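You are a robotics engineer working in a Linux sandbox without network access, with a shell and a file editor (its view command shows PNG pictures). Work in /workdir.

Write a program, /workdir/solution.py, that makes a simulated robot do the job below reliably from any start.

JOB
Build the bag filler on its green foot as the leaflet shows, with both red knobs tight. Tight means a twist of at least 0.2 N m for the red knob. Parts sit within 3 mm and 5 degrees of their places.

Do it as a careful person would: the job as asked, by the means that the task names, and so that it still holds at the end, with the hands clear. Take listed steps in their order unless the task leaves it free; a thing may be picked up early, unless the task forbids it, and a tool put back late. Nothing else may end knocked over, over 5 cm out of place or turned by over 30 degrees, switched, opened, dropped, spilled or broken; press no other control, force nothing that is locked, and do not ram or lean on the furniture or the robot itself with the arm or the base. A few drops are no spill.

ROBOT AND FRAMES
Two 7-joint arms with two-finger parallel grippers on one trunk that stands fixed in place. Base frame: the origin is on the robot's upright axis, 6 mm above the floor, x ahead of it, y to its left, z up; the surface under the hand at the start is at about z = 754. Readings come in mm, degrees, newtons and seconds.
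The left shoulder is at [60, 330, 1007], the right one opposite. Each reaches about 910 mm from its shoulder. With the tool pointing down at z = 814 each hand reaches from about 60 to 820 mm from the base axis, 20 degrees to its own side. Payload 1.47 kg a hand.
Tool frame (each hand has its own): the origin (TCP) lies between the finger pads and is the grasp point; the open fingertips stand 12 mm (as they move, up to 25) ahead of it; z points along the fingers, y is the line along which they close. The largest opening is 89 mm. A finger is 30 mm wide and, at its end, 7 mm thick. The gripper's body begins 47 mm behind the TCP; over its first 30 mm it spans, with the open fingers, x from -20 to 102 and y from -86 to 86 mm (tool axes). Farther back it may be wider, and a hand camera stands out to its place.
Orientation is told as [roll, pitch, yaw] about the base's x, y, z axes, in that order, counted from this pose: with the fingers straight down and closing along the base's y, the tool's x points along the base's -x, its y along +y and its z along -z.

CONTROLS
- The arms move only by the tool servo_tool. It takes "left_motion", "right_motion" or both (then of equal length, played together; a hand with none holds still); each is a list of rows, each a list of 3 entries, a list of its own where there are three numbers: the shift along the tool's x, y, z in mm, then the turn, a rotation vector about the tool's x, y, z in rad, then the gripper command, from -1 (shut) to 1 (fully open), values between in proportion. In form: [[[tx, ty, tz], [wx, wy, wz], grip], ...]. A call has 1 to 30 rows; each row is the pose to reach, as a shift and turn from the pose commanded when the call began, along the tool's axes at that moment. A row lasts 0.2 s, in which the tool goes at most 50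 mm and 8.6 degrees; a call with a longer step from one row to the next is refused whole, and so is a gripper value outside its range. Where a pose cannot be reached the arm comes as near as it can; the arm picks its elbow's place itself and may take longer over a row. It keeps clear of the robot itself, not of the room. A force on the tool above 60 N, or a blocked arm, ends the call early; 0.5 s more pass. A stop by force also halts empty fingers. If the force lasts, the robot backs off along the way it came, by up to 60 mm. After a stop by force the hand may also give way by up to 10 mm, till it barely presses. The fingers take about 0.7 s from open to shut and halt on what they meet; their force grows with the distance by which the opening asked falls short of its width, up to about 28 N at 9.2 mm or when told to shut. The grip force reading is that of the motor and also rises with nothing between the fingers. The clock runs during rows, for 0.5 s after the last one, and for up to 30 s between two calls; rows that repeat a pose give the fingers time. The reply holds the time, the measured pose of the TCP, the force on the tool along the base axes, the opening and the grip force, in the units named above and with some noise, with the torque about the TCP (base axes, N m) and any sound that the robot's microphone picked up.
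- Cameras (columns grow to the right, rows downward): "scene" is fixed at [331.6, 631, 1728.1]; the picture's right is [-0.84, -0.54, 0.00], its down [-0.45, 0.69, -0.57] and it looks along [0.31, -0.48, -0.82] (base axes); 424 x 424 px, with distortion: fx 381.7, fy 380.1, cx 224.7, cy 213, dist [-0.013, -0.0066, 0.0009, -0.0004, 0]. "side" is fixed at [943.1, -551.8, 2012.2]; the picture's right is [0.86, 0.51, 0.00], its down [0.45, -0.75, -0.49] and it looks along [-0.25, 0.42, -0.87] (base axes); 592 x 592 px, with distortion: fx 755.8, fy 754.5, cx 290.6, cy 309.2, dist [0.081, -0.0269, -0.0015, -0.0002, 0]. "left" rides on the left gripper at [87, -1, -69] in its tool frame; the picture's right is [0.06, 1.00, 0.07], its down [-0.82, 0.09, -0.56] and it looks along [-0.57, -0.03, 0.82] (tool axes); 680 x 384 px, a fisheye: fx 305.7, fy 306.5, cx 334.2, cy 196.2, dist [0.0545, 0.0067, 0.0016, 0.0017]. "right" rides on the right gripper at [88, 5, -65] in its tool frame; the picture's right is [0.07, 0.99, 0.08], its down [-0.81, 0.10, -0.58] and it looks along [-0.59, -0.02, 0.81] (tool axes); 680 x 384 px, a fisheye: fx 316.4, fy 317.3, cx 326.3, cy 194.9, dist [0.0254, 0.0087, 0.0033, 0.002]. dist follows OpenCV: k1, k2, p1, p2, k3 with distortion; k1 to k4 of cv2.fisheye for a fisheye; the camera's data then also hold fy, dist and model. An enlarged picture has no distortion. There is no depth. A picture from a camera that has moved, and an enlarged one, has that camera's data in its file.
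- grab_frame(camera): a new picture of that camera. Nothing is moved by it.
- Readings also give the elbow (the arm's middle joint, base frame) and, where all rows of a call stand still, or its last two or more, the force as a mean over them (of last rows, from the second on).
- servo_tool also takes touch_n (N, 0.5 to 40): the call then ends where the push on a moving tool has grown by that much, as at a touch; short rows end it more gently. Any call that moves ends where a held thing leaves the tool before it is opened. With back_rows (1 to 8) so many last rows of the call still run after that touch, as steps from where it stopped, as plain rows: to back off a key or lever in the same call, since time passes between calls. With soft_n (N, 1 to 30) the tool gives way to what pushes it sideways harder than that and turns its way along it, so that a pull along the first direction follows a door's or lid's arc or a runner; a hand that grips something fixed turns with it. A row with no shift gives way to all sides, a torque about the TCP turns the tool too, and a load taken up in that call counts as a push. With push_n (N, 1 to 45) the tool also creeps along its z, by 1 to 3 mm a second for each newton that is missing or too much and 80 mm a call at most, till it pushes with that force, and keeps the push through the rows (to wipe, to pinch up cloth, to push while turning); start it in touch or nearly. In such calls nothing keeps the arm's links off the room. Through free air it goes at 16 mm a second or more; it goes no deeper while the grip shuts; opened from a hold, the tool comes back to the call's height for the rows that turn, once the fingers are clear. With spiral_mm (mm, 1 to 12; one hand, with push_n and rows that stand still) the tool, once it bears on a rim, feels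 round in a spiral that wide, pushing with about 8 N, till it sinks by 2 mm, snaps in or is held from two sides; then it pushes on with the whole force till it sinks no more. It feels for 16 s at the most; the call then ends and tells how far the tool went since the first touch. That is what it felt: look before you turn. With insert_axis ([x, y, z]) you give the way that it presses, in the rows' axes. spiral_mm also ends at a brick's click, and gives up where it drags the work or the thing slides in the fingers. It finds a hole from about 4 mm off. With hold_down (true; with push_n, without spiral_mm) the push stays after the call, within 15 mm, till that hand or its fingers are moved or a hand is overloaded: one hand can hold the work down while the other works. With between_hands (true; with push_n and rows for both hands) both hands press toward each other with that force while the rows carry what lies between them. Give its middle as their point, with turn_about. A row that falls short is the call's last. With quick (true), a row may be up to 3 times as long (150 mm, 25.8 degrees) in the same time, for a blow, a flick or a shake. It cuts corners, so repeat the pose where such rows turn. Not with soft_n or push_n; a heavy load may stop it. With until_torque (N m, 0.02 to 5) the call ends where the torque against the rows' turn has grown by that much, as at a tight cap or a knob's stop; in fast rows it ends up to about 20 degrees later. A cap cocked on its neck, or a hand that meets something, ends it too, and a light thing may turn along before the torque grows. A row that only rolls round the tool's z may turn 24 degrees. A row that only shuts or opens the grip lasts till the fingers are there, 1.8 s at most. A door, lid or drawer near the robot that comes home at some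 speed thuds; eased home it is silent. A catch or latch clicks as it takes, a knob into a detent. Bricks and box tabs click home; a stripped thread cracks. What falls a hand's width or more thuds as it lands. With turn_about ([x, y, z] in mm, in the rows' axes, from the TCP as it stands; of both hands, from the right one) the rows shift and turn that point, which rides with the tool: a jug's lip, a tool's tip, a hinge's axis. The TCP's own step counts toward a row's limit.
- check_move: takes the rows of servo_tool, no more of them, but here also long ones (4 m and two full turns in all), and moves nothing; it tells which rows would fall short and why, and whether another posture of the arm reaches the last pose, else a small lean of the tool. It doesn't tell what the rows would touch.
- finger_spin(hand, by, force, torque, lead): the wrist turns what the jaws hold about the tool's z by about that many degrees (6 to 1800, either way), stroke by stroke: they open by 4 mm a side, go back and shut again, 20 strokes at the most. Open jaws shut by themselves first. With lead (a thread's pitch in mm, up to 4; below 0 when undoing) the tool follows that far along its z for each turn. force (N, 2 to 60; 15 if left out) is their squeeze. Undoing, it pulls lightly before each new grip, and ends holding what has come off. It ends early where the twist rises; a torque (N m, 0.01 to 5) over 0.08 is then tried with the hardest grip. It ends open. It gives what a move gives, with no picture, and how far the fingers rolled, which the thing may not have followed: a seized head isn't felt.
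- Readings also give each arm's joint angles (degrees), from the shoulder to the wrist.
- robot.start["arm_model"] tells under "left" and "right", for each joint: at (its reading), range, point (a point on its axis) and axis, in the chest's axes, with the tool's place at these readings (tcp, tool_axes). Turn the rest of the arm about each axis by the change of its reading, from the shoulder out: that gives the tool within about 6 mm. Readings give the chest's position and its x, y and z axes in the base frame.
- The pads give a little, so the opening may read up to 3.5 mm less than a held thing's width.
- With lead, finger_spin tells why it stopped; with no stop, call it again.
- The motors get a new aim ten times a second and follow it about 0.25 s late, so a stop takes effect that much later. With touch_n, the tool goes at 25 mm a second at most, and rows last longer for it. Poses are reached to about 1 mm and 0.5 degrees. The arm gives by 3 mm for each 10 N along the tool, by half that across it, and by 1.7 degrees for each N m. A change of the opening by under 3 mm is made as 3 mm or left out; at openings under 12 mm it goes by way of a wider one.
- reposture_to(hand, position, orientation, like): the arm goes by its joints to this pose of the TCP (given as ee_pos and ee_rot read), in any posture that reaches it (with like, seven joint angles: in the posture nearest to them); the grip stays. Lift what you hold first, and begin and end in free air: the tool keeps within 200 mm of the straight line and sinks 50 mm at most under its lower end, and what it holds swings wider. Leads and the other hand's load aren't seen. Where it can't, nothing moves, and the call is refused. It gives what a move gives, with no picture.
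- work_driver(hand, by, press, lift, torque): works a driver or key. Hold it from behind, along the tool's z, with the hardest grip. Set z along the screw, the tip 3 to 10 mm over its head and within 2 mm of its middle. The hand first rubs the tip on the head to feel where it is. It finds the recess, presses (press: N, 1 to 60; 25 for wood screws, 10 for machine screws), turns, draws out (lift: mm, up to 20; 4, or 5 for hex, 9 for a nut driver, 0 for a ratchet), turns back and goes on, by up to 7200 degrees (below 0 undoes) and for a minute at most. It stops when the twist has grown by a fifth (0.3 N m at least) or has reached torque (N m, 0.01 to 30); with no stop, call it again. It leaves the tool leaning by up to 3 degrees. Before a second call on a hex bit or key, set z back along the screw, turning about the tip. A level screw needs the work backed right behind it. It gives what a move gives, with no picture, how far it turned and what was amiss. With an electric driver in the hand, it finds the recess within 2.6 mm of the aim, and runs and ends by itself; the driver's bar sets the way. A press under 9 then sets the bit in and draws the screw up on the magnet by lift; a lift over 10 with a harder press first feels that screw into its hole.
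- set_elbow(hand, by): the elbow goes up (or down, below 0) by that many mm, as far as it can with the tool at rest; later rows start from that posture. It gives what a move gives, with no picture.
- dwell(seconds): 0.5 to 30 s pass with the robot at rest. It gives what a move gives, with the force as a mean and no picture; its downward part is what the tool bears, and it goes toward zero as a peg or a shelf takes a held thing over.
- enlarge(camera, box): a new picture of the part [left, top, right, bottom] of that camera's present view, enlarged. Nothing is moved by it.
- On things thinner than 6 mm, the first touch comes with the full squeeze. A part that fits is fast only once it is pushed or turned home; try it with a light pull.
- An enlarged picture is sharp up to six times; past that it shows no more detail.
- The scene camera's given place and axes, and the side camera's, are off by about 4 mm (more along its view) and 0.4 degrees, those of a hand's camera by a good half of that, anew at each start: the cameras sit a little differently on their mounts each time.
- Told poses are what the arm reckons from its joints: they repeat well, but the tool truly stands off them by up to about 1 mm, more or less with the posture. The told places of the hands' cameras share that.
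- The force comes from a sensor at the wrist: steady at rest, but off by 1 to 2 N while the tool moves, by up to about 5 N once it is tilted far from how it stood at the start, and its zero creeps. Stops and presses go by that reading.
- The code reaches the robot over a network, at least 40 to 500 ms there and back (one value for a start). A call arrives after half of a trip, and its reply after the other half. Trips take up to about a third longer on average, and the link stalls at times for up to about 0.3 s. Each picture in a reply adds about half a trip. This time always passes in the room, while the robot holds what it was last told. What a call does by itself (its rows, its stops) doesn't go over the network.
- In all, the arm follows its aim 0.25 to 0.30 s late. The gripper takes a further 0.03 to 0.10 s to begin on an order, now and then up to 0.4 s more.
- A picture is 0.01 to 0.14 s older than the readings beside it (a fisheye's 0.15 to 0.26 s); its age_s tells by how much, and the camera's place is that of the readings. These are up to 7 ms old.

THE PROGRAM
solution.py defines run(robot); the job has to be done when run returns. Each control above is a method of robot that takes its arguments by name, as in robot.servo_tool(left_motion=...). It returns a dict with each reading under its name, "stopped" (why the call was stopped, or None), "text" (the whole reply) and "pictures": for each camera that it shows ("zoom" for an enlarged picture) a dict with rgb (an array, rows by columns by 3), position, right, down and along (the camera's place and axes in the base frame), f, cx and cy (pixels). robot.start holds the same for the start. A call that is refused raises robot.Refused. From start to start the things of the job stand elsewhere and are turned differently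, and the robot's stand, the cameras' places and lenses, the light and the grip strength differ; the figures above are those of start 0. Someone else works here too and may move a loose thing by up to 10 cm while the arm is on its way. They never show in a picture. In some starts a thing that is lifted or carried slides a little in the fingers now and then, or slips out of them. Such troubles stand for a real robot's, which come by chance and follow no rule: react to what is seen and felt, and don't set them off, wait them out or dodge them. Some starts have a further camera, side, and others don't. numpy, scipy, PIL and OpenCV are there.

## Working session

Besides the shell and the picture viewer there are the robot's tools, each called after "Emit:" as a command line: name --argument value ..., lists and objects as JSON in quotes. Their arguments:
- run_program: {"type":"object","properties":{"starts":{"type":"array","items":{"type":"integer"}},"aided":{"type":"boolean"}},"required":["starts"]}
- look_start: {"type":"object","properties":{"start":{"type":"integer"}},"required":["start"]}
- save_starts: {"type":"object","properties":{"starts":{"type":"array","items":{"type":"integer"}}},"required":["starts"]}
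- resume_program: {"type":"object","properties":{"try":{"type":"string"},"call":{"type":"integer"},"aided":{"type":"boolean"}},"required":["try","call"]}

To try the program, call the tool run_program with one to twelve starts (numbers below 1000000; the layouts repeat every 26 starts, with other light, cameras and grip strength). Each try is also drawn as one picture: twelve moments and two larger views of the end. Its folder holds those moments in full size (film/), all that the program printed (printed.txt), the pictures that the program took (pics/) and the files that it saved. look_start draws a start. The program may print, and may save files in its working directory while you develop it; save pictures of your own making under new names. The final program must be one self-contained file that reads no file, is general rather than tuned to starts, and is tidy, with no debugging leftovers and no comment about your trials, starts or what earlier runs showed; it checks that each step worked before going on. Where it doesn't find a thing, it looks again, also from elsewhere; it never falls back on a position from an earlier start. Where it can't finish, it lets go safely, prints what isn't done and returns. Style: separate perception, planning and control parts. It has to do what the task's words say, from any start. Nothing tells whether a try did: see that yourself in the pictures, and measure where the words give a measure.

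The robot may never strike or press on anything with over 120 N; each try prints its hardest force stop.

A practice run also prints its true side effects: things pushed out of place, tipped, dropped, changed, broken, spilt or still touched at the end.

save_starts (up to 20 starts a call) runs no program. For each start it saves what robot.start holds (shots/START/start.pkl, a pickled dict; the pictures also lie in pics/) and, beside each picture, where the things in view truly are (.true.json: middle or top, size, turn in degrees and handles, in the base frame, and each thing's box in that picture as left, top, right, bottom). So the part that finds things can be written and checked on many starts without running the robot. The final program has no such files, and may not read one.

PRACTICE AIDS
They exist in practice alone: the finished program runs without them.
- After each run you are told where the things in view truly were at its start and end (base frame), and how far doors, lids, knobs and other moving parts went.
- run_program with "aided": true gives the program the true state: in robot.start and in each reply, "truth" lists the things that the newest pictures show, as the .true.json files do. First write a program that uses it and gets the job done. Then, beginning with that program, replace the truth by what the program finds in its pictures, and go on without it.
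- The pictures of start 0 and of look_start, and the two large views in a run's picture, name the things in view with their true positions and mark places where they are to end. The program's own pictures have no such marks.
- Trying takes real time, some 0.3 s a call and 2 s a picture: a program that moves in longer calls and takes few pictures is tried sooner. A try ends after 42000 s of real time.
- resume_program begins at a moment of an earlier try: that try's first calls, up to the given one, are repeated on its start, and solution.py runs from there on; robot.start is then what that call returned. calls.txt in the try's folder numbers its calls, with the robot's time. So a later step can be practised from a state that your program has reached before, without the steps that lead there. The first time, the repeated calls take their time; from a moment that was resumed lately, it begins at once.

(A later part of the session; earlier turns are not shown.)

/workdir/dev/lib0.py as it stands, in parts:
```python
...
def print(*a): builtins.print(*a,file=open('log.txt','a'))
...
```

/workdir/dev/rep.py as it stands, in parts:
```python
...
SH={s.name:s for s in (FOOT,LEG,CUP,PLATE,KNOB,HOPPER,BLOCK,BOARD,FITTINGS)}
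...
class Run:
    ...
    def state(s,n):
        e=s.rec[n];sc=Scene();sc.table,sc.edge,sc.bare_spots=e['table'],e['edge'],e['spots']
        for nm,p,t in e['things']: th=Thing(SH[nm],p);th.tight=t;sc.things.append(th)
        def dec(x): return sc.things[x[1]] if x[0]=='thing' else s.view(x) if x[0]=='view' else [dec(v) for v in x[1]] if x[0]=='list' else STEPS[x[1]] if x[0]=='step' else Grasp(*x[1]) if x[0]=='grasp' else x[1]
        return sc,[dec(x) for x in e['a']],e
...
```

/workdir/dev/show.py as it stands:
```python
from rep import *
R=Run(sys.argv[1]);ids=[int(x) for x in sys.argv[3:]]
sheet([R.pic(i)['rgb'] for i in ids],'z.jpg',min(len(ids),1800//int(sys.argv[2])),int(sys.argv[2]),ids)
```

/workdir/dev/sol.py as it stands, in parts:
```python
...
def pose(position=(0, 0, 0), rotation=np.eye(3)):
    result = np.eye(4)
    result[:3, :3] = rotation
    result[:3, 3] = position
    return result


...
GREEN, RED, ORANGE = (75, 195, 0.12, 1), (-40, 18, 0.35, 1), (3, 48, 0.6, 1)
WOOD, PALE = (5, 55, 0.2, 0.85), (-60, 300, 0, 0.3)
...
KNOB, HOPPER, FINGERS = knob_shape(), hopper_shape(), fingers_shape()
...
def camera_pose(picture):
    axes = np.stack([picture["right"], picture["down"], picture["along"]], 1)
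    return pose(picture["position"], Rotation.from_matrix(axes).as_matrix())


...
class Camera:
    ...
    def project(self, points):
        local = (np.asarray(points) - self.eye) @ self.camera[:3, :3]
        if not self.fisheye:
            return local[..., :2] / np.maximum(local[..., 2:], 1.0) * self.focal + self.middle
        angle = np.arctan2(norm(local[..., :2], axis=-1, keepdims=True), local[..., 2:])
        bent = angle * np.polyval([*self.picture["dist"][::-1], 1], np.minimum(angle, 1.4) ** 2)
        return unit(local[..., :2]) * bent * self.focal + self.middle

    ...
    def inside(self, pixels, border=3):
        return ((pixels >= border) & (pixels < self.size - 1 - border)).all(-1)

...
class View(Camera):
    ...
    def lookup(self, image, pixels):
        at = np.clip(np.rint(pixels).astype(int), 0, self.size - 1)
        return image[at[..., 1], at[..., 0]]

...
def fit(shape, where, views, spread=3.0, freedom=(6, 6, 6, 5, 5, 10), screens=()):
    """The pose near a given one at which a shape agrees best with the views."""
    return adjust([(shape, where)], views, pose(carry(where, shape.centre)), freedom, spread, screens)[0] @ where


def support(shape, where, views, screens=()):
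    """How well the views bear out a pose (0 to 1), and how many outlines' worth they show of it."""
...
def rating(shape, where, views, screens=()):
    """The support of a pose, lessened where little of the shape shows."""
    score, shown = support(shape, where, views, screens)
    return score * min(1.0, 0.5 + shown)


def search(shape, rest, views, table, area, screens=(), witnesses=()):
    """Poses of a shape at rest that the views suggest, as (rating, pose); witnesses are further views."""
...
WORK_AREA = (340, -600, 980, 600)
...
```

```bash
cd /workdir; for f in runs/01*/log.txt; do grep -h "=refit_held" $f | awk -v n=${f:5:12} '{if($(NF-1)>2.0||$NF>4)print n,$0}' | sed -e 's/  */ /g'| cut -c1-150; grep -h "TROUBLE.*slipped" $f | sed -e "s#^#${f:5:12} #"; done; V=1 W=170 dev/lg 015_start110 141 330 | grep -e TROUBLE -e "plate@" -e "cup@" -e "> pick" | head -40
```

```text
010_start13/ 150s #73 =refit_held[6] pic36 0.89 0s leg@[542.4 192.3 883.1] tilt 1.0 err [ 0.4 2.3 -1.9] (0) moved 3.9 1.0
010_start13/ 165s #81 =refit_held[9] pic38 0.9 0s leg@[643.1 34. 833.8] tilt 1.9 err [ 0.1 5. -2.2] (1) moved 2.6 1.8
011_start0/l 143s #74 TROUBLE the foot slipped out of the fingers
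012_start10/ 365s #190 =refit_held[34] pic74 0.66 0s cup@[ 380.6 -119.7 839.9] tilt 92.4 err [-0.4 -0.7 0.9] (90) moved 2.3 2.8
012_start7/l 713s #397 =refit_held[70] pic169 0.85 0s plate@[ 455. -140. 935.5] tilt 1.2 err [-0. -0. 0.5] (1) moved 5.7 1.5
012_start7/l 498s #281 TROUBLE the cup slipped out of the fingers
014_start13/ 834s #308 =refit_held[78] pic88 0.79 0s hopper@[ 586.9 -175.4 866. ] tilt 1.0 err [ 0.9 2.6 -2. ] (0) moved 2.1 0.9
014_start13/ 839s #310 =refit_held[79] pic89 0.94 0s hopper@[541.1 12.4 971.4] tilt 0.9 err [ 0.1 0.4 -0.6] (1) moved 2.5 1.0
014_start16/ 836s #315 =refit_held[87] pic76 0.87 0s hopper@[457.3 273.2 844.4] tilt 75.3 err [-2.7 1.2 1.4] (71) moved 2.9 6.0
014_start4/l 802s #275 =refit_held[75] pic68 0.77 0s hopper@[ 749.9 -191. 872.8] tilt 1.1 err [ 0.9 2. -2.2] (0) moved 2.6 1.1
014_start4/l 807s #277 =refit_held[76] pic69 0.98 0s hopper@[564.5 -20.8 980. ] tilt 0.7 err [0.5 0.2 0. ] (1) moved 2.7 1.1
014_start5/l 761s #282 =refit_held[77] pic71 0.83 0s hopper@[ 651.2 -311.6 863.9] tilt 1.3 err [ 2.2 2.4 -1.1] (0) moved 2.6 1.2
014_start5/l 767s #284 =refit_held[78] pic72 0.96 0s hopper@[ 437.4 -125.9 969.3] tilt 0.9 err [0.4 1.1 0.3] (1) moved 2.8 1.1
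014_start8/l 501s #248 =refit_held[50] pic81 0.97 0s hopper@[ 737.8 -165.5 867.2] tilt 0.8 err [ 0.8 -0.5 0.2] (1) moved 2.3 0.7
015_start110 398s #141 TROUBLE the cup slipped out of the fingers
015_start110 869s #360 TROUBLE the plate slipped out of the fingers
015_start110 959s #396 TROUBLE the plate slipped out of the fingers
015_start110 1239s #507 TROUBLE the plate slipped out of the fingers
015_start113 456s #176 TROUBLE the plate slipped out of the fingers
015_start118 909s #274 =refit_held[75] pic68 0.91 0s hopper@[ 718.1 -250.8 872.6] tilt 0.5 err [ 0.1 1.2 -0.4] (1) moved 2.2 0.5
398s #141 TROUBLE the cup slipped out of the fingers
 plate@[713.7 -29. 774.6] tilt 0.9 err [-0.3 0. -1.4] (0) 
 cup@[432.8 115.7 776.7] tilt 89.2 err [-1.2 -1.3 -2.3] (90) 
599s #254 =refit[35] pic122 0.78 0s cup@[433.4 116.9 778.2] tilt 90.4 err [-0.6 -0.1 -0.8] (90) moved 2.1 1.1
599s #254 =pin_down[34] pic122 1.0 0s cup@[433.4 116.9 778.2] tilt 89.6 err [-0.6 -0.1 -0.8] (90) moved 2.1 178.9
599s #254 > pick left cup cost 7.0 lean 58 at [6.5 0. 84. ] open 78 relay False 
610s #258 =refit[36] pic123 0.88 0s cup@[433.5 117. 778.4] tilt 89.8 err [-0.5 0. -0.6] (90) moved 0.2 0.2
622s #264 =refit_held[37] pic124 1.1 0s cup@[433.6 117.7 832.9] tilt 90.1 err [-0.4 -0.3 -0.1] (90) moved 0.5 0.3
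634s #267 =refit_held[38] pic125 0.95 0s cup@[630.3 232. 841.4] tilt 0.1 err [0.3 -0. -1.6] (1) moved 1.1 0.1
643s #272 =refit_held[40] pic126 1.1 0s cup@[629.8 232.4 814.4] tilt 0.4 err [-0.2 0.4 -0.6] (1) moved 0.5 0.3
663s #281 =refit_mounted[44] pic128 1.0 0s cup@[629.6 231.9 813.9] tilt 0.3 err [-0.4 -0.1 -0.1] (0) moved 1.0 0.3
675s #286 =refit[46] pic130 0.87 0s plate@[713.5 -29.1 775.5] tilt 0.9 err [-0.5 -0.1 -0.5] (0) moved 1.0 1.8
675s #286 =pin_down[45] pic130 1.0 0s plate@[713.5 -29.1 775.5] tilt 0.9 err [-0.5 -0.1 -0.5] (0) moved 1.0 1.8
702s #293 =refit_mounted[50] pic132 1.0 0s cup@[629.8 232.2 813.9] tilt 0.3 err [-0.2 0.2 -0.1] (0) moved 0.5 0.1
714s #298 =refit[52] pic134 0.9 0s plate@[713.4 -29. 774.7] tilt 0.0 err [-0.6 -0. -1.3] (0) moved 0.9 1.0
714s #298 =pin_down[51] pic134 1.0 0s plate@[713.4 -29. 774.7] tilt 0.0 err [-0.6 -0. -1.3] (0) moved 0.9 1.0
714s #298 > pick right plate cost 16.4 lean 30 at [6.3 0. 28.8] open 74 relay True 
720s #301 =refit[53] pic135 0.89 0s plate@[713.3 -28.9 775.1] tilt 0.0 err [-0.7 0.1 -0.9] (0) moved 0.5 0.0
732s #307 =refit_held[54] pic136 0.92 0s plate@[713.6 -28.7 829.3] tilt 0.3 err [-0.4 0.3 -0.7] (0) moved 0.6 0.2
771s #322 =refit_mounted[58] pic138 1.0 0s cup@[629.7 232.3 813.9] tilt 0.6 err [-0.3 0.3 -0.1] (0) moved 0.4 0.3
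784s #327 =refit[60] pic140 0.87 0s plate@[529.8 -30.9 756.6] tilt 1.4 err [-0.2 0.1 -1.4] (0) moved 0.7 1.4
784s #327 =pin_down[59] pic140 1.0 0s plate@[529.8 -30.9 756.6] tilt 1.4 err [-0.2 0.1 -1.4] (0) moved 0.7 1.4
784s #327 TROUBLE there is no way to take the plate
```

View /workdir/runs/015_start113/film.png

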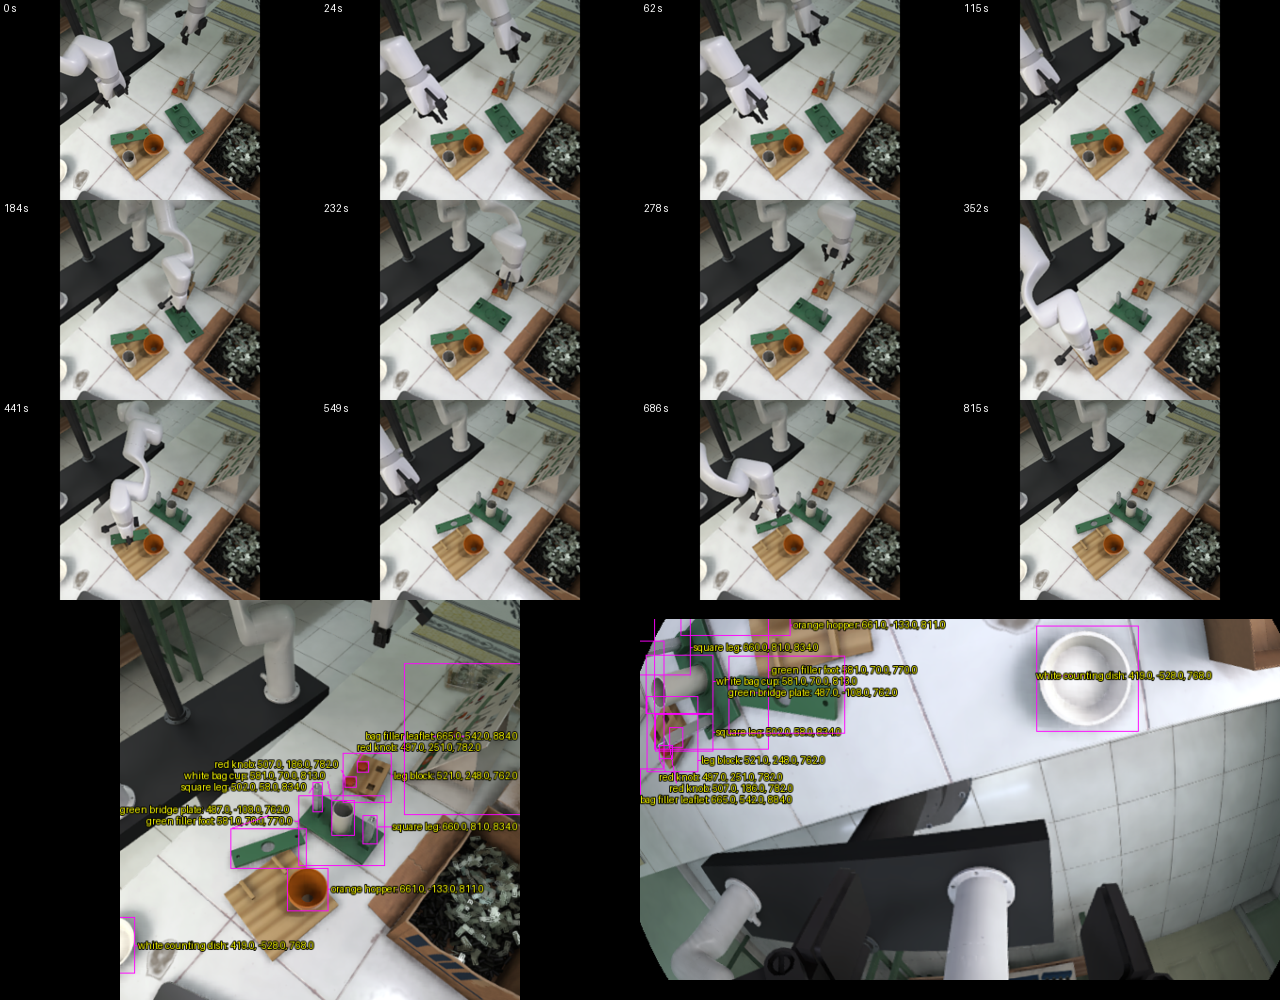

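```bash
cd /workdir; for f in runs/01[1-5]*/log.txt; do grep -h -e "> pick .* plate" -e "=refit_held.*plate@" -e "plate slipped" $f | sed -e 's/  */ /g' -e 's/=refit_held.*moved/m/' -e 's/ #[0-9]*//' -e 's/> pick/\n>/' -e 's/TROUBLE.*/SLIP/' -e 's/plate cost [0-9.]*//' | tr '\n' ' ' | sed -e "s#^#${f:5:12} #"; echo; done | awk 'NF>1'
```

```text
011_start13/ 299s  > right  lean 0 at [-0. 0. 19.6] open 74 relay False  313s m 1.0 0.3 318s m 0.6 0.0 328s m 0.4 0.1 
012_start0/l 452s  > right  lean 0 at [-0. 0. 24.3] open 74 relay False  468s m 0.2 0.3 473s m 0.5 0.1 482s m 0.4 0.1 
012_start10/ 408s  > right  lean 0 at [-0. 0. 19.6] open 74 relay False  420s m 0.5 0.2 427s m 0.2 0.2 436s m 0.1 0.1 
012_start16/ 313s  > right  lean 0 at [-0. 0. 19.6] open 74 relay False  328s m 0.6 0.3 334s m 0.3 0.2 344s m 0.4 0.2 
012_start5/l 293s  > right  lean 30 at [ 6.3 0. 28.8] open 74 relay False  309s m 0.5 0.2 313s m 0.5 0.1 322s m 0.4 0.2 
012_start7/l 695s  > right  lean 15 at [-0.6 0. 27.4] open 74 relay False  707s m 0.6 0.1 713s m 5.7 1.5 715s m 0.3 0.1 723s m 0.5 0.3 
014_start13/ 339s  > right  lean 0 at [-0. 0. 19.6] open 74 relay False  353s m 0.7 0.1 358s m 0.2 0.0 367s m 0.6 0.1 
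014_start16/ 287s  > right  lean 0 at [-0. 0. 19.6] open 74 relay False  302s m 0.3 0.3 308s m 0.2 0.3 318s m 0.5 0.0 
014_start24/ 334s  > right  lean 0 at [-0. 0. 24.3] open 74 relay False  352s m 0.2 0.2 359s m 0.5 0.3 369s m 0.6 0.3 
014_start4/l 317s  > right  lean 0 at [-0. 0. 19.6] open 74 relay False  332s m 0.6 0.3 338s m 0.6 0.3 347s m 0.4 0.1 
014_start5/l 298s  > right  lean 30 at [ 6.3 0. 28.8] open 74 relay False  314s m 0.3 0.3 318s m 0.3 0.1 327s m 0.5 0.2 
014_start8/l 537s  > right  lean 0 at [-0. 0. 19.6] open 74 relay False  552s m 0.4 0.2 559s m 0.5 0.1 568s m 0.5 0.2 
015_start105 429s  > right  lean 0 at [-0. 0. 19.6] open 74 relay False  446s m 0.2 0.2 452s m 0.3 0.2 461s m 0.4 0.2 
015_start107 417s  > right  lean 0 at [28. 0. 19.6] open 74 relay False  431s m 0.5 0.3 437s m 1.2 3.1 446s m 0.5 0.1 
015_start110 714s  > right  lean 30 at [ 6.3 0. 28.8] open 74 relay True  732s m 0.6 0.2 850s  > right  lean 0 at [-0. 0. 24.3] open 74 relay True  869s SLIP 935s  > right  lean 0 at [-0. 0. 24.3] open 74 relay True  956s m 0.5 0.3 959s SLIP 1025s  > right  lean 0 at [-0. 0. 24.3] open 74 relay True  1046s m 0.5 0.5 1224s  > left  lean 0 at [-0. 0. 24.3] open 74 relay False  1239s SLIP 
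015_start113 431s  > left  lean 0 at [-0. 0. 24.3] open 74 relay False  452s m 0.6 0.4 456s SLIP 
015_start118 382s  > right  lean 0 at [-0. 0. 24.3] open 74 relay False  402s m 0.9 0.2 409s m 0.6 0.2 420s m 0.3 0.1 
015_start128 480s  > right  lean 0 at [-0. 0. 24.3] open 74 relay False  498s m 0.4 0.4 504s m 0.5 0.3 516s m 0.7 0.5 
```

```bash
cd /workdir; W=120 dev/lg 015_start128 | grep -A10 "=survey" | grep -e survey -e knob; W=150 dev/lg 015_start128 219 | grep -e TROUBLE -e "pin_down" -e "> locate"; cat src/c_vision.py | sed -n 1,336p
```

```text
196s #72 =survey[0] pic45 None 138s 
 knob@[915.3 328.2 764.6] tilt 52.6 err [330.3 50.2 -27.4] (0) 
 knob@[934.3 149.4 769.6] tilt 51.3 err [349.3 -128.6 -22.4] (0) 
569s #231 =survey[48] pic88 None 8s 
 knob@[933. 149.9 769.2] tilt 51.2 err [348. -128.1 -22.8] (0) 
 knob@[586.2 282.5 787.2] tilt 1.5 err [1.2 4.5 -4.8] (0) 
835s #298 =survey[71] pic105 None 13s 
 knob@[649.9 107.4 913.8] tilt 0.2 err [0.9 3.4 -5.2] (0) 
 knob@[934.6 131.1 770.5] tilt 49.4 err [285.6 27.1 -148.5] (0) 
898s #320 =survey[83] pic115 None 18s 
 knob@[650.4 107.5 913.7] tilt 0.1 err [1.4 3.5 -5.3] (0) 
 knob@[939.9 57.2 772.8] tilt 57.1 err [290.9 -46.8 -146.2] (0) 
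973s #343 =survey[96] pic125 None 13s 
 knob@[650.5 107.5 913.1] tilt 0.1 err [1.5 3.5 -5.9] (0) 
 knob@[936.1 131.3 768.4] tilt 48.7 err [287.1 27.3 -150.6] (0) 
1037s #365 =survey[108] pic135 None 13s 
 knob@[650.7 107.6 913.4] tilt 0.1 err [1.7 3.6 -5.6] (0) 
 knob@[933.6 143.2 770.6] tilt 49.0 err [284.6 39.2 -148.4] (0) 
554s #219 TROUBLE the left hand did not get to its goal: it fell short
598s #238 > locate left knob
609s #242 =pin_down[56] pic92 1.0 0s knob@[584.5 280. 789. ] tilt 0.0 err [-0.5 2. -3. ] (0) moved 3.5 2.2
803s #282 > locate left knob
816s #287 =pin_down[68] pic99 1.0 2s knob@[919. 136.2 782.5] tilt 63.1 err [270. 32.2 -136.5] (0) moved 23.4 12.2
816s #287 TROUBLE there is no way to take the knob
868s #305 > locate left knob
880s #309 =pin_down[80] pic109 1.0 2s knob@[927.8 103.3 768.9] tilt 49.4 err [278.8 -0.7 -150.1] (0) moved 28.6 4.1
880s #309 TROUBLE there is no way to take the knob
939s #327 > locate left knob
955s #332 =pin_down[92] pic119 0.0 2s knob@[959.2 41.5 773. ] tilt 106.4 err [310.2 -62.5 -146. ] (0) moved 23.0 159.7
955s #332 TROUBLE the knob is not where it was seen
1007s #350 > locate left knob
1019s #354 =pin_down[105] pic129 1.0 2s knob@[928.3 106.8 766.9] tilt 49.7 err [279.3 2.8 -152.1] (0) moved 25.8 15.5
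1019s #354 TROUBLE there is no way to take the knob
1071s #372 > locate left knob
1085s #377 =pin_down[117] pic139 1.0 2s knob@[925.5 110.4 770. ] tilt 49.5 err [276.5 6.4 -149. ] (0) moved 33.7 18.4
1085s #377 TROUBLE there is no way to take the knob
# =============================================================================================
# Perception: pictures, edge fits and searches
# =============================================================================================

EDGE_DIRECTIONS = 12


def camera_pose(picture):
    axes = np.stack([picture["right"], picture["down"], picture["along"]], 1)
    return pose(picture["position"], Rotation.from_matrix(axes).as_matrix())


def white_of(rgb):
    """The colour that the white table has in a wide picture of it."""
    pixels = rgb[::4, ::4].reshape(-1, 3).astype(float)
    least = pixels.min(1)
    white = np.median(pixels[(least >= np.percentile(least, 45)) & (least <= np.percentile(least, 75))], 0)
    return white / white.mean()


class Camera:
    """A picture's lens at some pose, riding on a tool. gripper are the solids there that block its view."""

    def __init__(self, picture, camera, tool, gripper):
        self.picture, self.camera, self.tool, self.gripper = picture, camera, tool, gripper
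        self.size = np.array(picture["rgb"].shape[1::-1])
        self.focal = np.array([picture["f"], picture.get("fy", picture["f"])])
        self.middle = np.array([picture["cx"], picture["cy"]]) - 0.5
        self.fisheye = picture.get("model") == "fisheye"

    @property
    def eye(self):
        return self.camera[:3, 3]

    def moved(self, motion):
        """The same with the camera moved on the tool, by a motion in the tool's frame."""
        result = copy.copy(self)
        result.camera = self.tool @ motion @ inv(self.tool) @ self.camera
        return result

    def project(self, points):
        local = (np.asarray(points) - self.eye) @ self.camera[:3, :3]
        if not self.fisheye:
            return local[..., :2] / np.maximum(local[..., 2:], 1.0) * self.focal + self.middle
        angle = np.arctan2(norm(local[..., :2], axis=-1, keepdims=True), local[..., 2:])
        bent = angle * np.polyval([*self.picture["dist"][::-1], 1], np.minimum(angle, 1.4) ** 2)
        return unit(local[..., :2]) * bent * self.focal + self.middle

    def jacobian(self, points):
        """Pixels per mm: for each point, 3 directions in the room by 2 in the picture."""
        return (self.project(points[:, None] + 0.1 * np.eye(3)) - self.project(points)[:, None]) / 0.1

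    def inside(self, pixels, border=3):
        return ((pixels >= border) & (pixels < self.size - 1 - border)).all(-1)

    def shows(self, points, screens=()):
        visible = self.inside(self.project(points))
        for solids, where in [(self.gripper, self.tool), *screens]:
            back = inv(where)
            local, eye = carry(back, points), carry(back, self.eye)
            for solid in solids:
                visible &= ~solid.blocks(local, eye)
        return visible


class View(Camera):
    """A picture with its camera, made ready for finding colours and edges."""

    def __init__(self, picture, tool, gripper, white):
        super().__init__(picture, camera_pose(picture), tool, gripper)
        rgb = cv2.GaussianBlur(picture["rgb"].astype(np.float32), (0, 0), 0.6 if self.fisheye else 1.0)
        self.hsv = cv2.cvtColor((rgb / white).astype(np.float32), cv2.COLOR_RGB2HSV)
        self.slopes = [cv2.Sobel(rgb, -1, *order) / 8 for order in ((1, 0), (0, 1))]
        steepness = np.hypot(*[norm(slope, axis=-1) for slope in self.slopes])
        self.faintest = max(0.7, 1.6 * float(np.median(steepness[rgb.max(-1) >= min(60, rgb.mean())])))
        self._distances, self._masks = None, {}

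    def mask(self, colour):
        if colour not in self._masks:
            hue, saturation = (self.hsv[..., 0] + 60) % 360 - 60, self.hsv[..., 1]
            self._masks[colour] = ((hue >= colour[0]) & (hue <= colour[1]) & (saturation >= colour[2])
                                   & (saturation <= colour[3]) & (self.hsv[..., 2] > 25))
        return self._masks[colour]

    def lookup(self, image, pixels):
        at = np.clip(np.rint(pixels).astype(int), 0, self.size - 1)
        return image[at[..., 1], at[..., 0]]

    def probe(self, pixels, normals, reach):
        """Offsets and strengths (0 to 1) of the edges that cross each normal within reach."""
        steps = np.arange(-reach - 1, reach + 2)
        tangents = normals[:, ::-1] * (-1, 1)
        spots = pixels[:, None] + steps[:, None] * normals[:, None]
        slopes = np.zeros((2, *spots.shape[:2], 3))
        for aside in (-1, 0, 1):
            at = (spots + aside * (1.0 if self.fisheye else 2.0) * tangents[:, None]).astype(np.float32)
            slopes += [cv2.remap(slope, at, None, cv2.INTER_LINEAR) / 3 for slope in self.slopes]
        across, along = [norm(np.einsum("dnsc,nd->nsc", slopes, way), axis=-1) for way in (normals, tangents)]
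        before, here, after = across[:, :-2], across[:, 1:-1], across[:, 2:]
        peak = (here > before) & (here >= after) & (here > self.faintest) & (along[:, 1:-1] < 0.55 * here)
        offsets = steps[1:-1] + peak * (after - before) / np.maximum(2 * (2 * here - before - after), 1e-6)
        return offsets, peak * here / (here + 8)

    def edge_distances(self):
        """For each direction of an edge's normal, each pixel's distance to the next such edge."""
        if self._distances is None:
            dx, dy = self.slopes
            edges = cv2.Canny(*[(16 * slope).astype(np.int16) for slope in self.slopes],
                              14 * self.faintest, 28 * self.faintest, L2gradient=True) > 0
            angle = np.degrees(np.arctan2(2 * (dx * dy).sum(-1), (dx * dx - dy * dy).sum(-1))) / 2
            kinds = [edges & (abs(wrapped(angle - 180 * k / EDGE_DIRECTIONS, 180)) < 19)
                     for k in range(EDGE_DIRECTIONS)]
            self._distances = np.stack([cv2.distanceTransform(np.uint8(~kind), cv2.DIST_L2, 3) for kind in kinds])
        return self._distances


class Trace:
    """The edges of some bodies (shape, pose) as they should appear in a view."""

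    def __init__(self, view, bodies, screens=(), clipped=True):
        outlines = [(shape.outline(carry(inv(where), view.eye)), where) for shape, where in bodies]
        points = np.vstack([carry(where, edges[:, :3]) for edges, where in outlines])
        tangents = np.vstack([edges[:, 3:] @ where[:3, :3].T for edges, where in outlines])
        self.whole = len(points)
        if clipped:
            mutual = [(shape.solids, where) for shape, where in bodies] if len(bodies) > 1 else []
            visible = view.shows(points, [*screens, *mutual])
            points, tangents = points[visible], tangents[visible]
        self.view, self.points, self.pixels = view, points, view.project(points)
        self.jacobian = view.jacobian(points)
        self.normals = unit(np.einsum("ni,nij->nj", tangents, self.jacobian))[:, ::-1] * (-1, 1)
        self.gradient = np.einsum("nij,nj->ni", self.jacobian, self.normals)
        self.scale = norm(self.gradient, axis=1)

    def rates(self, frame):
        """How far the samples move across their edges for shifts along a frame's axes and turns about them."""
        lever = np.cross(self.points - frame[:3, 3], self.gradient)
        return np.hstack([self.gradient @ frame[:3, :3], lever @ frame[:3, :3]])

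    def matches(self):
        """For each sample, how closely (0 to 1) an edge of the picture runs along it.

        From afar the camera's aim is less sure, so there the trace may shift a little as a whole.
        """
        if not len(self.points):
            return np.zeros(0)
        width = np.maximum(0.35 * self.scale, 0.9)[:, None]
        play = max(0.0, norm(self.points.mean(0) - self.view.eye) - 330) / 80 * self.scale.mean()
        shifts = np.array(list(itertools.product(np.r_[0, spaced(-play, play, width.mean())], repeat=2)))
        offsets, strengths = self.view.probe(self.pixels, self.normals, int(2.5 * width.max() + play) + 1)
        offsets = offsets - (shifts @ self.normals.T)[..., None]
        return max(((strengths > 0) * np.exp(-0.5 * (offsets / width) ** 4)).max(2), key=np.sum)


def adjust(bodies, views, pivot, freedom, spread, screens=(), sway=1e-3):
    """The motions of the bodies, and of the camera on its tool, that lay their edges on those in the views.

    freedom tells how far the bodies are expected to be off, along (mm) and about (degrees) the axes
    of the pose pivot, and sway the same of the camera. Edges are first sought about spread mm
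    away, then ever closer.
    """
    stiffness = np.diag(1 / np.r_[freedom[:3], np.radians(freedom[3:]), [sway] * 3, np.radians([sway] * 3)] ** 2)
    state, motion, correction = np.zeros(12), np.eye(4), np.eye(4)
    for width in [*np.geomspace(spread, 0.25, 2 + int(3 * np.log(spread / 0.25))), 0.2]:
        probes = []
        for view in views:
            trace = Trace(view.moved(correction), [(shape, motion @ where) for shape, where in bodies], screens)
            if len(trace.points) > 5:
                sigma = np.clip(width * trace.scale, 0.8, 30)[:, None]
                rows = np.hstack([trace.rates(pivot @ pose(state[:3])), -trace.rates(view.tool)])
                probes.append((rows, sigma, *view.probe(trace.pixels, trace.normals, int(2.5 * sigma.max()) + 1)))
        step = np.zeros(12)
        for _ in range(4):
            matrix, vector = stiffness.copy(), -stiffness @ state
            for rows, sigma, offsets, strengths in probes:
                weights = strengths * np.exp(-0.5 * ((offsets - (rows @ step)[:, None]) / sigma) ** 2)
                total = weights.sum(1) + 1e-9
                trust = total / (total + 0.1) / (4 * sigma[:, 0] ** 2)
                matrix += rows.T @ (rows * trust[:, None])
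                vector += rows.T @ (trust * (weights * offsets).sum(1) / total)
            step = np.linalg.solve(matrix, vector)
        state += step
        motion, correction = [pose(part[:3], rotation_of(part[3:])) for part in (state[:6], state[6:])]
        motion = pivot @ motion @ inv(pivot)
    return motion, correction


def fit(shape, where, views, spread=3.0, freedom=(6, 6, 6, 5, 5, 10), screens=()):
    """The pose near a given one at which a shape agrees best with the views."""
    return adjust([(shape, where)], views, pose(carry(where, shape.centre)), freedom, spread, screens)[0] @ where


def support(shape, where, views, screens=()):
    """How well the views bear out a pose (0 to 1), and how many outlines' worth they show of it."""
    score = shown = 0.0
    for view in views:
        trace = Trace(view, [(shape, where)], screens)
        if len(trace.points) > 5:
            spots = carry(where, shape.patches)
            spots = spots[view.shows(spots, screens)]
            coloured = (view.lookup(view.mask(shape.colour), view.project(spots)).sum() + 1) / (len(spots) + 1)
            score += trace.matches().sum() / trace.whole * min(1.0, 0.2 + 1.6 * coloured)
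            shown += len(trace.points) / trace.whole
    return score / max(shown, 1e-6), shown


def mouth_slant(where, eye):
    """How squarely (-1 to 1) the open end of the cup at a pose faces an eye."""
    return unit(carry(inv(where), eye) - UP * CUP_HEIGHT)[2]


def mouth_evidence(where, views, screens=()):
    """How clearly the cup's inner rim shows at the end where a pose has it; below 0 if at the other end."""
    total = 0.0
    for view, (sign, end) in itertools.product(views, zip((1, -1), CUP_ENDS)):
        trace = Trace(view, [(CUP, where @ end)], screens)
        rim = norm(carry(inv(where), trace.points)[:, :2], axis=1) < 25
        total += sign * max(0.0, mouth_slant(where @ end, view.eye) - 0.25) * (trace.matches()[rim] - 0.4).sum()
    return total


def mount_error(view):
    """How a hand camera sits off its told place, from a view of its open fingers; None if unclear."""
    trace = Trace(view, [(FINGERS, view.tool)])
    aside = 0.7 * trace.scale[:, None] * trace.normals
    offsets = np.array(patches(spaced(-7, 7, 0.5), spaced(-7, 7, 0.5), spaced(-12, 12, 1))) @ view.camera[:3, :3].T
    pixels, light = view.project(trace.points + offsets[:, None]), np.log(view.hsv[..., 2] + 20)
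    contrast = np.minimum(view.lookup(light, pixels + aside) - view.lookup(light, pixels - aside), 0.6).mean(1)
    seen = pose(offsets[contrast.argmax()]) @ view.tool
    seen = adjust([(FINGERS, seen)], [view], view.camera, (2, 2, 4, 0.01, 0.01, 0.2), 0.6)[0] @ seen
    if Trace(view, [(FINGERS, seen)]).matches().mean() < 0.75:
        return None
    return inv(seen) @ view.tool


def guesses(shape, rest, view, table, area, count):
    """The likeliest poses of a shape at rest within an area (x0, y0, x1, y1), from one view."""
    step = float(np.clip(shape.radius / (20 if rest[0] == 0 else 16), 2.5, 6))
    period = shape.period if rest[0] in (0, 180) else 360
    yaws = spaced(0, period, min(15, np.degrees(2 * step / shape.radius)))[:-1] if period else [0]
    if shape is LEG and rest[0] == 0:
        yaws = yaws[::2]
    borders = [spaced(area[i], area[i + 2], 24 * step) for i in (0, 1)]
    halves = [(border[1] - border[0]) / 2 for border in borders]
    grid = np.array(list(itertools.product(*[np.arange(-half, half, step) for half in halves])))
    mask, distances = view.mask(shape.colour), view.edge_distances()
    found = []
    for x, y in itertools.product(*[border[:-1] + half for border, half in zip(borders, halves)]):
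        centres = view.project(np.c_[grid + (x, y), np.full(len(grid), table + rest[1])])
        shifts = grid[view.inside(centres)]
        if not view.lookup(mask, centres[view.inside(centres)]).any():
            continue
        for yaw in yaws:
            where = shape.resting(x, y, table, rest, yaw)
            spots = carry(where, shape.patches)
            pixels = view.project(spots)[:, None] + shifts @ view.jacobian(spots)[:, :2]
            likely = shifts[view.lookup(mask, pixels).mean(0) >= 0.4]
            if not len(likely):
                continue
            trace = Trace(view, [(shape, where)], clipped=False)
            some = np.linspace(0, len(trace.points) - 1, 64).astype(int)
            pixels = trace.pixels[some, None] + likely @ trace.jacobian[some, :2]
            at = np.clip(np.rint(pixels).astype(int), 0, view.size - 1)
            angles = np.arctan2(trace.normals[some, 1], trace.normals[some, 0])
            kinds = np.rint(angles / np.pi * EDGE_DIRECTIONS).astype(int)[:, None]
            reach = 1.3 + 1.1 * step * trace.scale[some, None]
            along, across = [np.maximum(1 - distances[k % EDGE_DIRECTIONS, at[..., 1], at[..., 0]] / reach, 0).mean(0)
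                             for k in (kinds, kinds + EDGE_DIRECTIONS // 2)]
            scores = along - 0.4 * across
            found.append((scores.max(), shift(*likely[scores.argmax()], 0) @ where))
    chosen = []
    for score, where in sorted(found, key=lambda entry: -entry[0]):
        if score < 0.15 or len(chosen) == count:
            break
        if not any(alike(shape, where, other, 4 * step, 25) for other in chosen):
            chosen.append(where)
    return chosen


def misfit(shape, a, b):
    """Distance and angle between two poses of a shape, leaving out turns that don't show."""
    relative = inv(a) @ b
    tilt = angle_between(UP, relative[:3, 2])
    spin = heading((aligning(relative[:3, 2], UP) @ relative)[:3, 0])
    spin = wrapped(spin, shape.period) if shape.period else 0.0
    return float(norm(carry(relative, shape.centre) - shape.centre)), float(np.hypot(tilt, spin))


def levelled(shape, where):
    """The pose set exactly upright about the shape's centre."""
    return turned_about(carry(where, shape.centre), aligning(where[:3, 2], UP)) @ where


def alike(shape, a, b, distance, angle):
    off, turned = misfit(shape, a, b)
    return off <= distance and turned <= angle


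def rating(shape, where, views, screens=()):
    """The support of a pose, lessened where little of the shape shows."""
    score, shown = support(shape, where, views, screens)
    return score * min(1.0, 0.5 + shown)


def search(shape, rest, views, table, area, screens=(), witnesses=()):
    """Poses of a shape at rest that the views suggest, as (rating, pose); witnesses are further views."""
    found, everything = [], [*views, *witnesses]
    for view in views:
        for where in guesses(shape, rest, view, table, area, 4):
            where = fit(shape, where, [view], 3.0, screens=screens)
            if support(shape, where, [view], screens)[0] >= 0.4:
                where = fit(shape, where, everything, 4.0, screens=screens)
                found.append((rating(shape, where, everything, screens), where))
    return found


def front_edge(views, spot):
    """The table's edge before a spot on it, as a pose whose x points inward: the longest step in brightness."""
    best = (0.0, pose(spot) @ shift(-200, 0, 0))
    depths, lengths = np.arange(-550.0, -180, 3), np.arange(-500.0, 501, 20)
    grid = np.array(patches(depths, lengths, (0,))).reshape(len(depths), -1, 3)
    for yaw in range(-40, 41):
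        points = carry(pose(spot) @ turn("z", yaw), grid)
        steps = []
        for view in views:
            light = np.log(view.lookup(view.hsv[..., 2], view.project(points)) + 20)
            shown = view.shows(points.reshape(-1, 3)).reshape(light.shape)
            near, far = light[5:-3] - light[3:-5], light[8:] - light[:-8]
            step = np.minimum(abs(near), abs(far)) * (near * far > 0)
            steps.append(((np.minimum(step, 0.1) - 0.03) * (shown[8:] & shown[:-8])).sum(1))
        total = np.sum(steps, 0)
        if total.max() > best[0]:
            best = (total.max(), pose(spot) @ turn("z", yaw) @ shift(depths[4 + total.argmax()], 0, 0))
    return best[1]
```

```bash
cd /workdir/dev; cat > k1.py <<'E'
from rep import *
R=Run('015_start128');sc,a,e=R.state(0);print([v.id for v in a[0]],[v.white.round(2) for v in a[0]])
print(RED,ORANGE,WOOD,GREEN,PALE)
for v in a[0]:
    for p in ((575,328,800),(585,278,800),(930,140,765),(615,290,782)):
        px=v.project(np.array([p],float));print(v.id,p,px.round(),v.inside(px),v.lookup(v.hsv,px).round(2))
E
python k1.py; python show.py 015_start128 600 6 9 98 99
```

```text
Traceback (most recent call last):
  File "/workdir/dev/k1.py", line 2, in <module>
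    R=Run('015_start128');sc,a,e=R.state(0);print([v.id for v in a[0]],[v.white.round(2) for v in a[0]])
                                                                        ^^^^^^^
AttributeError: 'View' object has no attribute 'white'
```

View /workdir/dev/z.jpg

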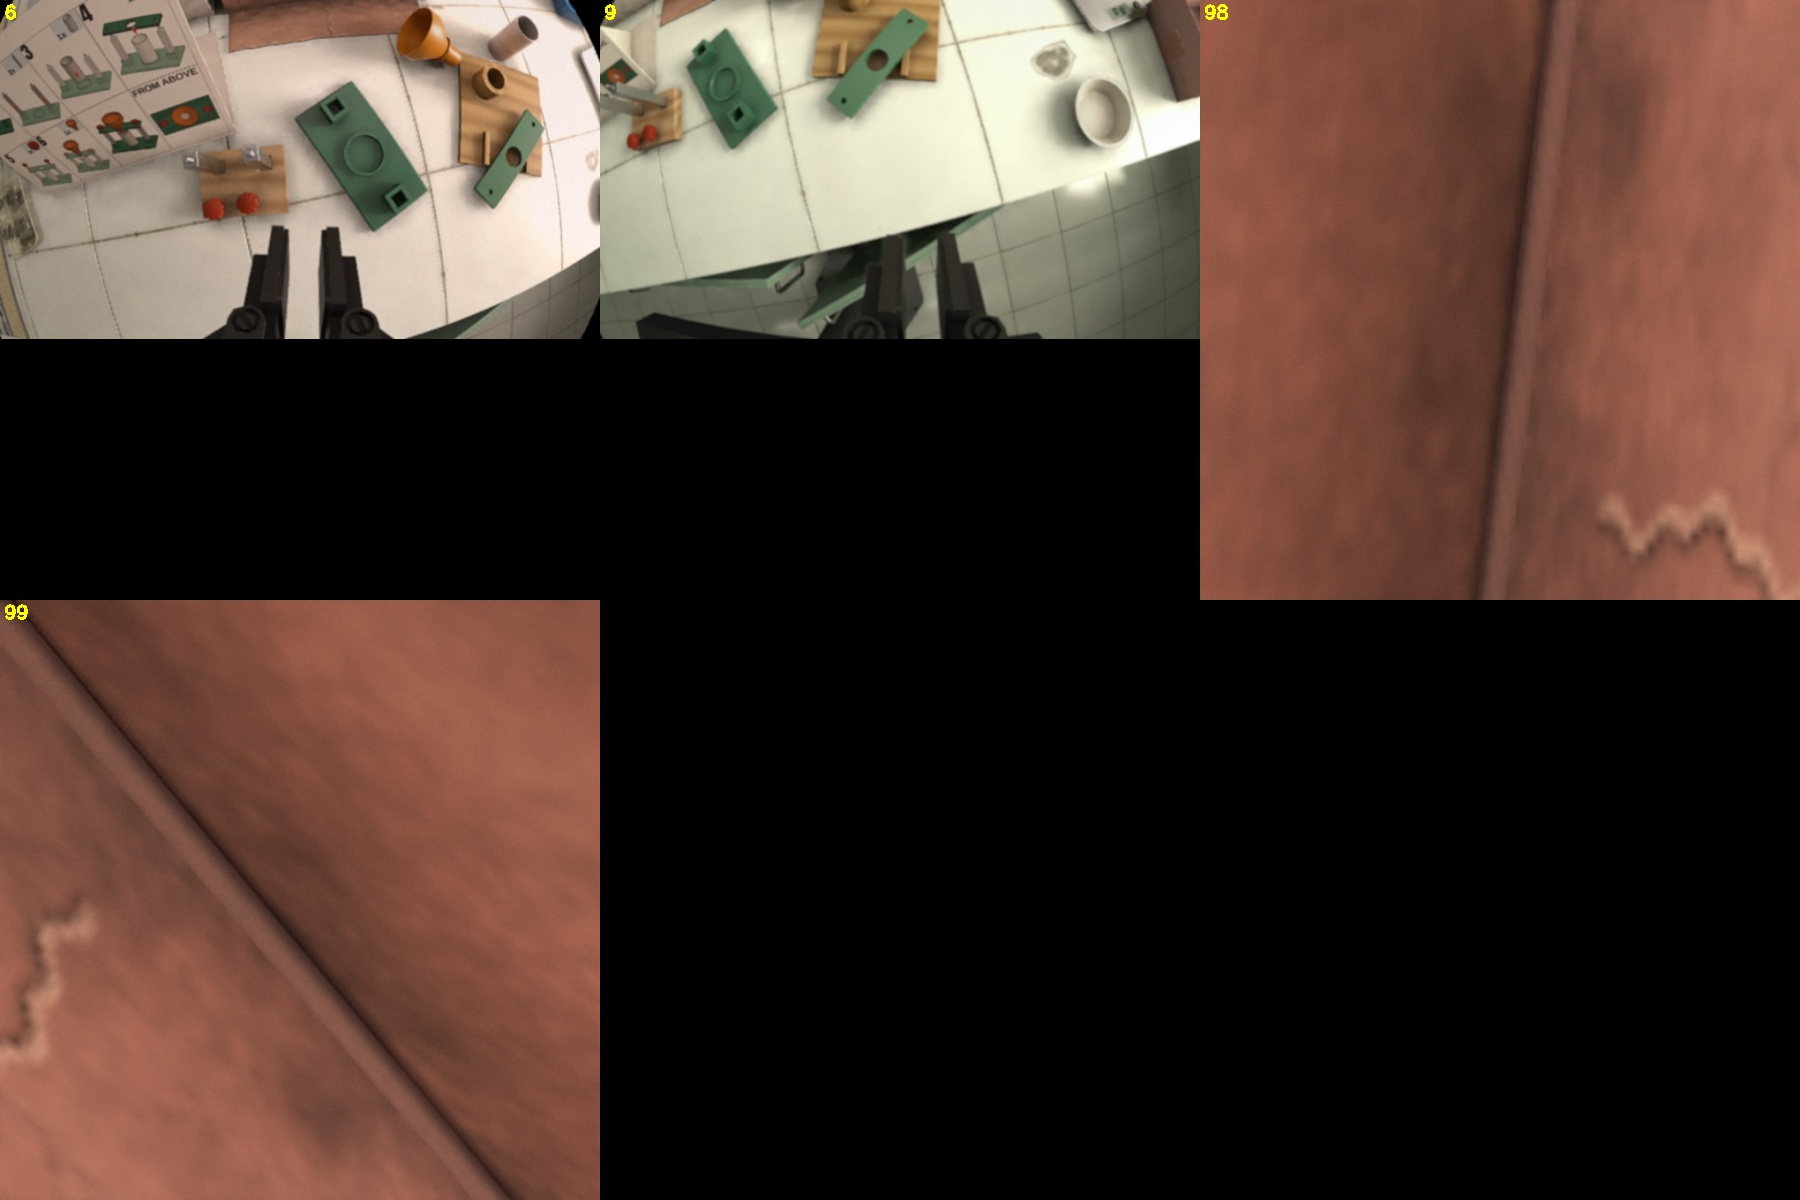

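```bash
cd /workdir/dev; cat > k1.py <<'E'
from rep import *
R=Run('015_start128');sc,a,e=R.state(0);V=a[0];print([v.id for v in V],[R.meta[v.id]['view'][3].round(2) for v in V])
print(RED,ORANGE,WOOD,GREEN,PALE)
for v in V:
    print(v.id,'mount',(inv(v.tool)@v.camera@inv(camera_pose(v.picture))@v.tool)[:3,3].round(1))
    for p in ((575,328,800),(585,278,800),(930,140,765)):
        px=v.project(np.array([p],float));print('  ',p,px.round(),v.inside(px),v.lookup(v.hsv,px).round(2))
for nm,p,t in e['after']: print(nm,p[:3,3].round(1),[round(support(SH[nm],p,[v])[0],2) for v in V],round(rating(SH[nm],p,V),2))
for c in ((575,328,781.5),(585,278,781.5)):
    for v in V:
        w=fit(KNOB,pose(c),[v],4.0);print(v.id,w[:3,3].round(1),np.round(support(KNOB,w,[v]),2))
    w=fit(KNOB,pose(c),V,4.0);print('all',w[:3,3].round(1),rating(KNOB,w,V))
print([(round(s,2),w[:3,3].round()) for s,w in search(KNOB,KNOB.rests[0],V,e['after'][0][1][2,3],WORK_AREA)])
E
python k1.py; W=120 ./lg 015_start128 | grep -e refit_foot -e "foot@" | head -12
```

```text
[6, 7, 8, 9] [array([1.1, 1. , 0.9]), array([1.05, 1.04, 0.91]), array([1.1, 1. , 0.9]), array([1.05, 1.04, 0.91])]
(-40, 18, 0.35, 1) (3, 48, 0.6, 1) (5, 55, 0.2, 0.85) (75, 195, 0.12, 1) (-60, 300, 0, 0.3)
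6 mount [ 1.2  0.5 -1.1]
   (575, 328, 800) [[244. 237.]] [ True] [[  9.28   0.8  124.48]]
   (585, 278, 800) [[283. 230.]] [ True] [[  9.57   0.79 121.95]]
   (930, 140, 765) [[386.   3.]] [ True] [[13.83  0.34 92.75]]
7 mount [ 0.4  0.6 -0.2]
   (575, 328, 800) [[ 42. 240.]] [ True] [[  8.18   0.8  115.09]]
   (585, 278, 800) [[ 60. 235.]] [ True] [[  8.12   0.81 110.66]]
   (930, 140, 765) [[152.  28.]] [ True] [[13.39  0.36 95.31]]
8 mount [ 1.2  0.5 -1.1]
   (575, 328, 800) [[263. 131.]] [ True] [[  9.5    0.75 129.53]]
   (585, 278, 800) [[302. 122.]] [ True] [[  9.34   0.75 127.34]]
   (930, 140, 765) [[394. -62.]] [False] [[220.27   0.03 219.72]]
9 mount [ 0.4  0.6 -0.2]
   (575, 328, 800) [[ 34. 160.]] [ True] [[  8.14   0.79 121.13]]
   (585, 278, 800) [[ 52. 151.]] [ True] [[  7.83   0.8  116.83]]
   (930, 140, 765) [[151. -38.]] [False] [[ 27.25   0.04 160.6 ]]
foot [661.3 111.8 756.6] [np.float64(0.64), np.float64(0.62), np.float64(0.7), np.float64(0.57)] 0.63
hopper [834.9 -57.9 771.4] [np.float64(0.75), np.float64(0.68), 0.0, 0.0] 0.71
plate [ 668.2 -164.5  769.2] [np.float64(0.76), np.float64(0.76), np.float64(0.78), np.float64(0.58)] 0.72
leg block [614.4 293.6 764.3] [np.float64(0.72), np.float64(0.46), np.float64(0.82), np.float64(0.42)] 0.6
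knob [906.9 328.1 758.2] [np.float64(0.71), np.float64(0.64), 0.0, 0.0] 0.67
knob [926.2 148.4 763.1] [np.float64(0.4), np.float64(0.68), 0.0, 0.0] 0.66
leg [638.5 332.  765.4] [np.float64(0.46), np.float64(0.35), np.float64(0.63), np.float64(0.42)] 0.49
leg [646.5 261.9 766. ] [np.float64(0.54), np.float64(0.47), np.float64(0.6), np.float64(0.55)] 0.54
hopper board [ 745.3 -163.3  755.7] [np.float64(0.66), np.float64(0.57), np.float64(0.72), np.float64(0.56)] 0.63
cup [ 878.9 -176.5  755.4] [np.float64(0.77), np.float64(0.47), 0.0, 0.0] 0.67
board's fittings [ 745.3 -163.3  755.7] [np.float64(0.64), np.float64(0.57), np.float64(0.71), np.float64(0.69)] 0.64
6 [575.2 333.1 787.6] [0.68 1.  ]
7 [576.  327.5 778.6] [0.54 1.  ]
8 [577.  332.6 784.6] [0.76 1.  ]
9 [575.6 326.5 779.6] [0.48 1.  ]
all [576.8 332.9 775.8] 0.5209987539603208
6 [585.3 282.2 783.9] [0.87 1.  ]
7 [586.1 277.9 778.4] [0.56 1.  ]
8 [588.  282.7 779.4] [0.71 1.  ]
9 [586.9 277.4 778.9] [0.48 1.  ]
all [587.  283.2 776.1] 0.6149718277717883
[(np.float64(0.61), array([587., 284., 776.])), (np.float64(0.54), array([576., 333., 776.])), (np.float64(0.3), array([925.,  56., 770.])), (np.float64(0.53), array([577., 333., 776.])), (np.float64(0.61), array([587., 283., 776.])), (np.float64(0.54), array([577., 333., 776.])), (np.float64(0.61), array([587., 284., 776.])), (np.float64(0.53), array([577., 333., 776.])), (np.float64(0.61), array([587., 283., 776.])), (np.float64(0.34), array([579., 272., 777.])), (np.float64(0.52), array([577., 333., 776.]))]
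 foot@[661.3 111.8 775.1] tilt 0.0 err [0.3 1.8 -4.9] (0) 
221s #78 =refit_foot[3] pic47 0.77 cam [0.3 -0.2 0.9] [-1.4 2.5 -0. ] 0s foot@[661.5 110.8 780.8] tilt 0.0 err [0.5 0.8 
255s #94 =refit_foot[4] pic50 0.81 cam [0.3 -0.1 0. ] [-0.6 -0.8 -0. ] 0s foot@[585.5 58.4 780.7] tilt 0.0 err [0.5 1.4 
291s #109 =refit_built[10] pic55 0.71 0s foot@[585. 58.4 780.7] tilt 0.0 err [-0. 1.4 0.7] (0) moved 0.5 0.0
321s #123 =refit_foot[12] pic58 0.80 cam [0.1 -0. 0. ] [0.2 -0.2 0. ] 0s foot@[585.5 58.6 780.7] tilt 0.0 err [0.5 1.6 0
360s #140 =refit_built[19] pic63 0.75 0s foot@[586.1 57.6 780.7] tilt 0.0 err [1.1 0.6 0.7] (0) moved 1.1 0.1
400s #156 =refit_foot[21] pic66 0.70 cam [0.1 -0. -0.2] [1. -1.4 -0.2] 0s foot@[584. 56.9 779.4] tilt 0.0 err [-1. -0.1 
442s #173 =refit_built[30] pic71 0.81 0s foot@[584.3 57.5 779.4] tilt 0.0 err [-0.7 0.5 -0.6] (0) moved 0.6 0.1
468s #186 =refit_foot[32] pic74 0.68 cam [0. -0. -0.1] [-0.1 0.3 -0.2] 0s foot@[584.2 57.1 779. ] tilt 0.0 err [-0.8 0.1
504s #201 =refit_built[41] pic79 0.62 0s foot@[584.2 57.1 779. ] tilt 0.0 err [-0.8 0.1 -1. ] (0) moved 0.0 0.0
542s #217 =refit_foot[43] pic82 0.52 cam [-0. -0. -0.2] [-0.3 -1.7 -0.3] 0s foot@[584. 59.5 777.5] tilt 0.0 err [-1. 2.5
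 foot@[584.2 60.7 776. ] tilt 0.0 err [-0.8 3.7 -4. ] (0) 
```

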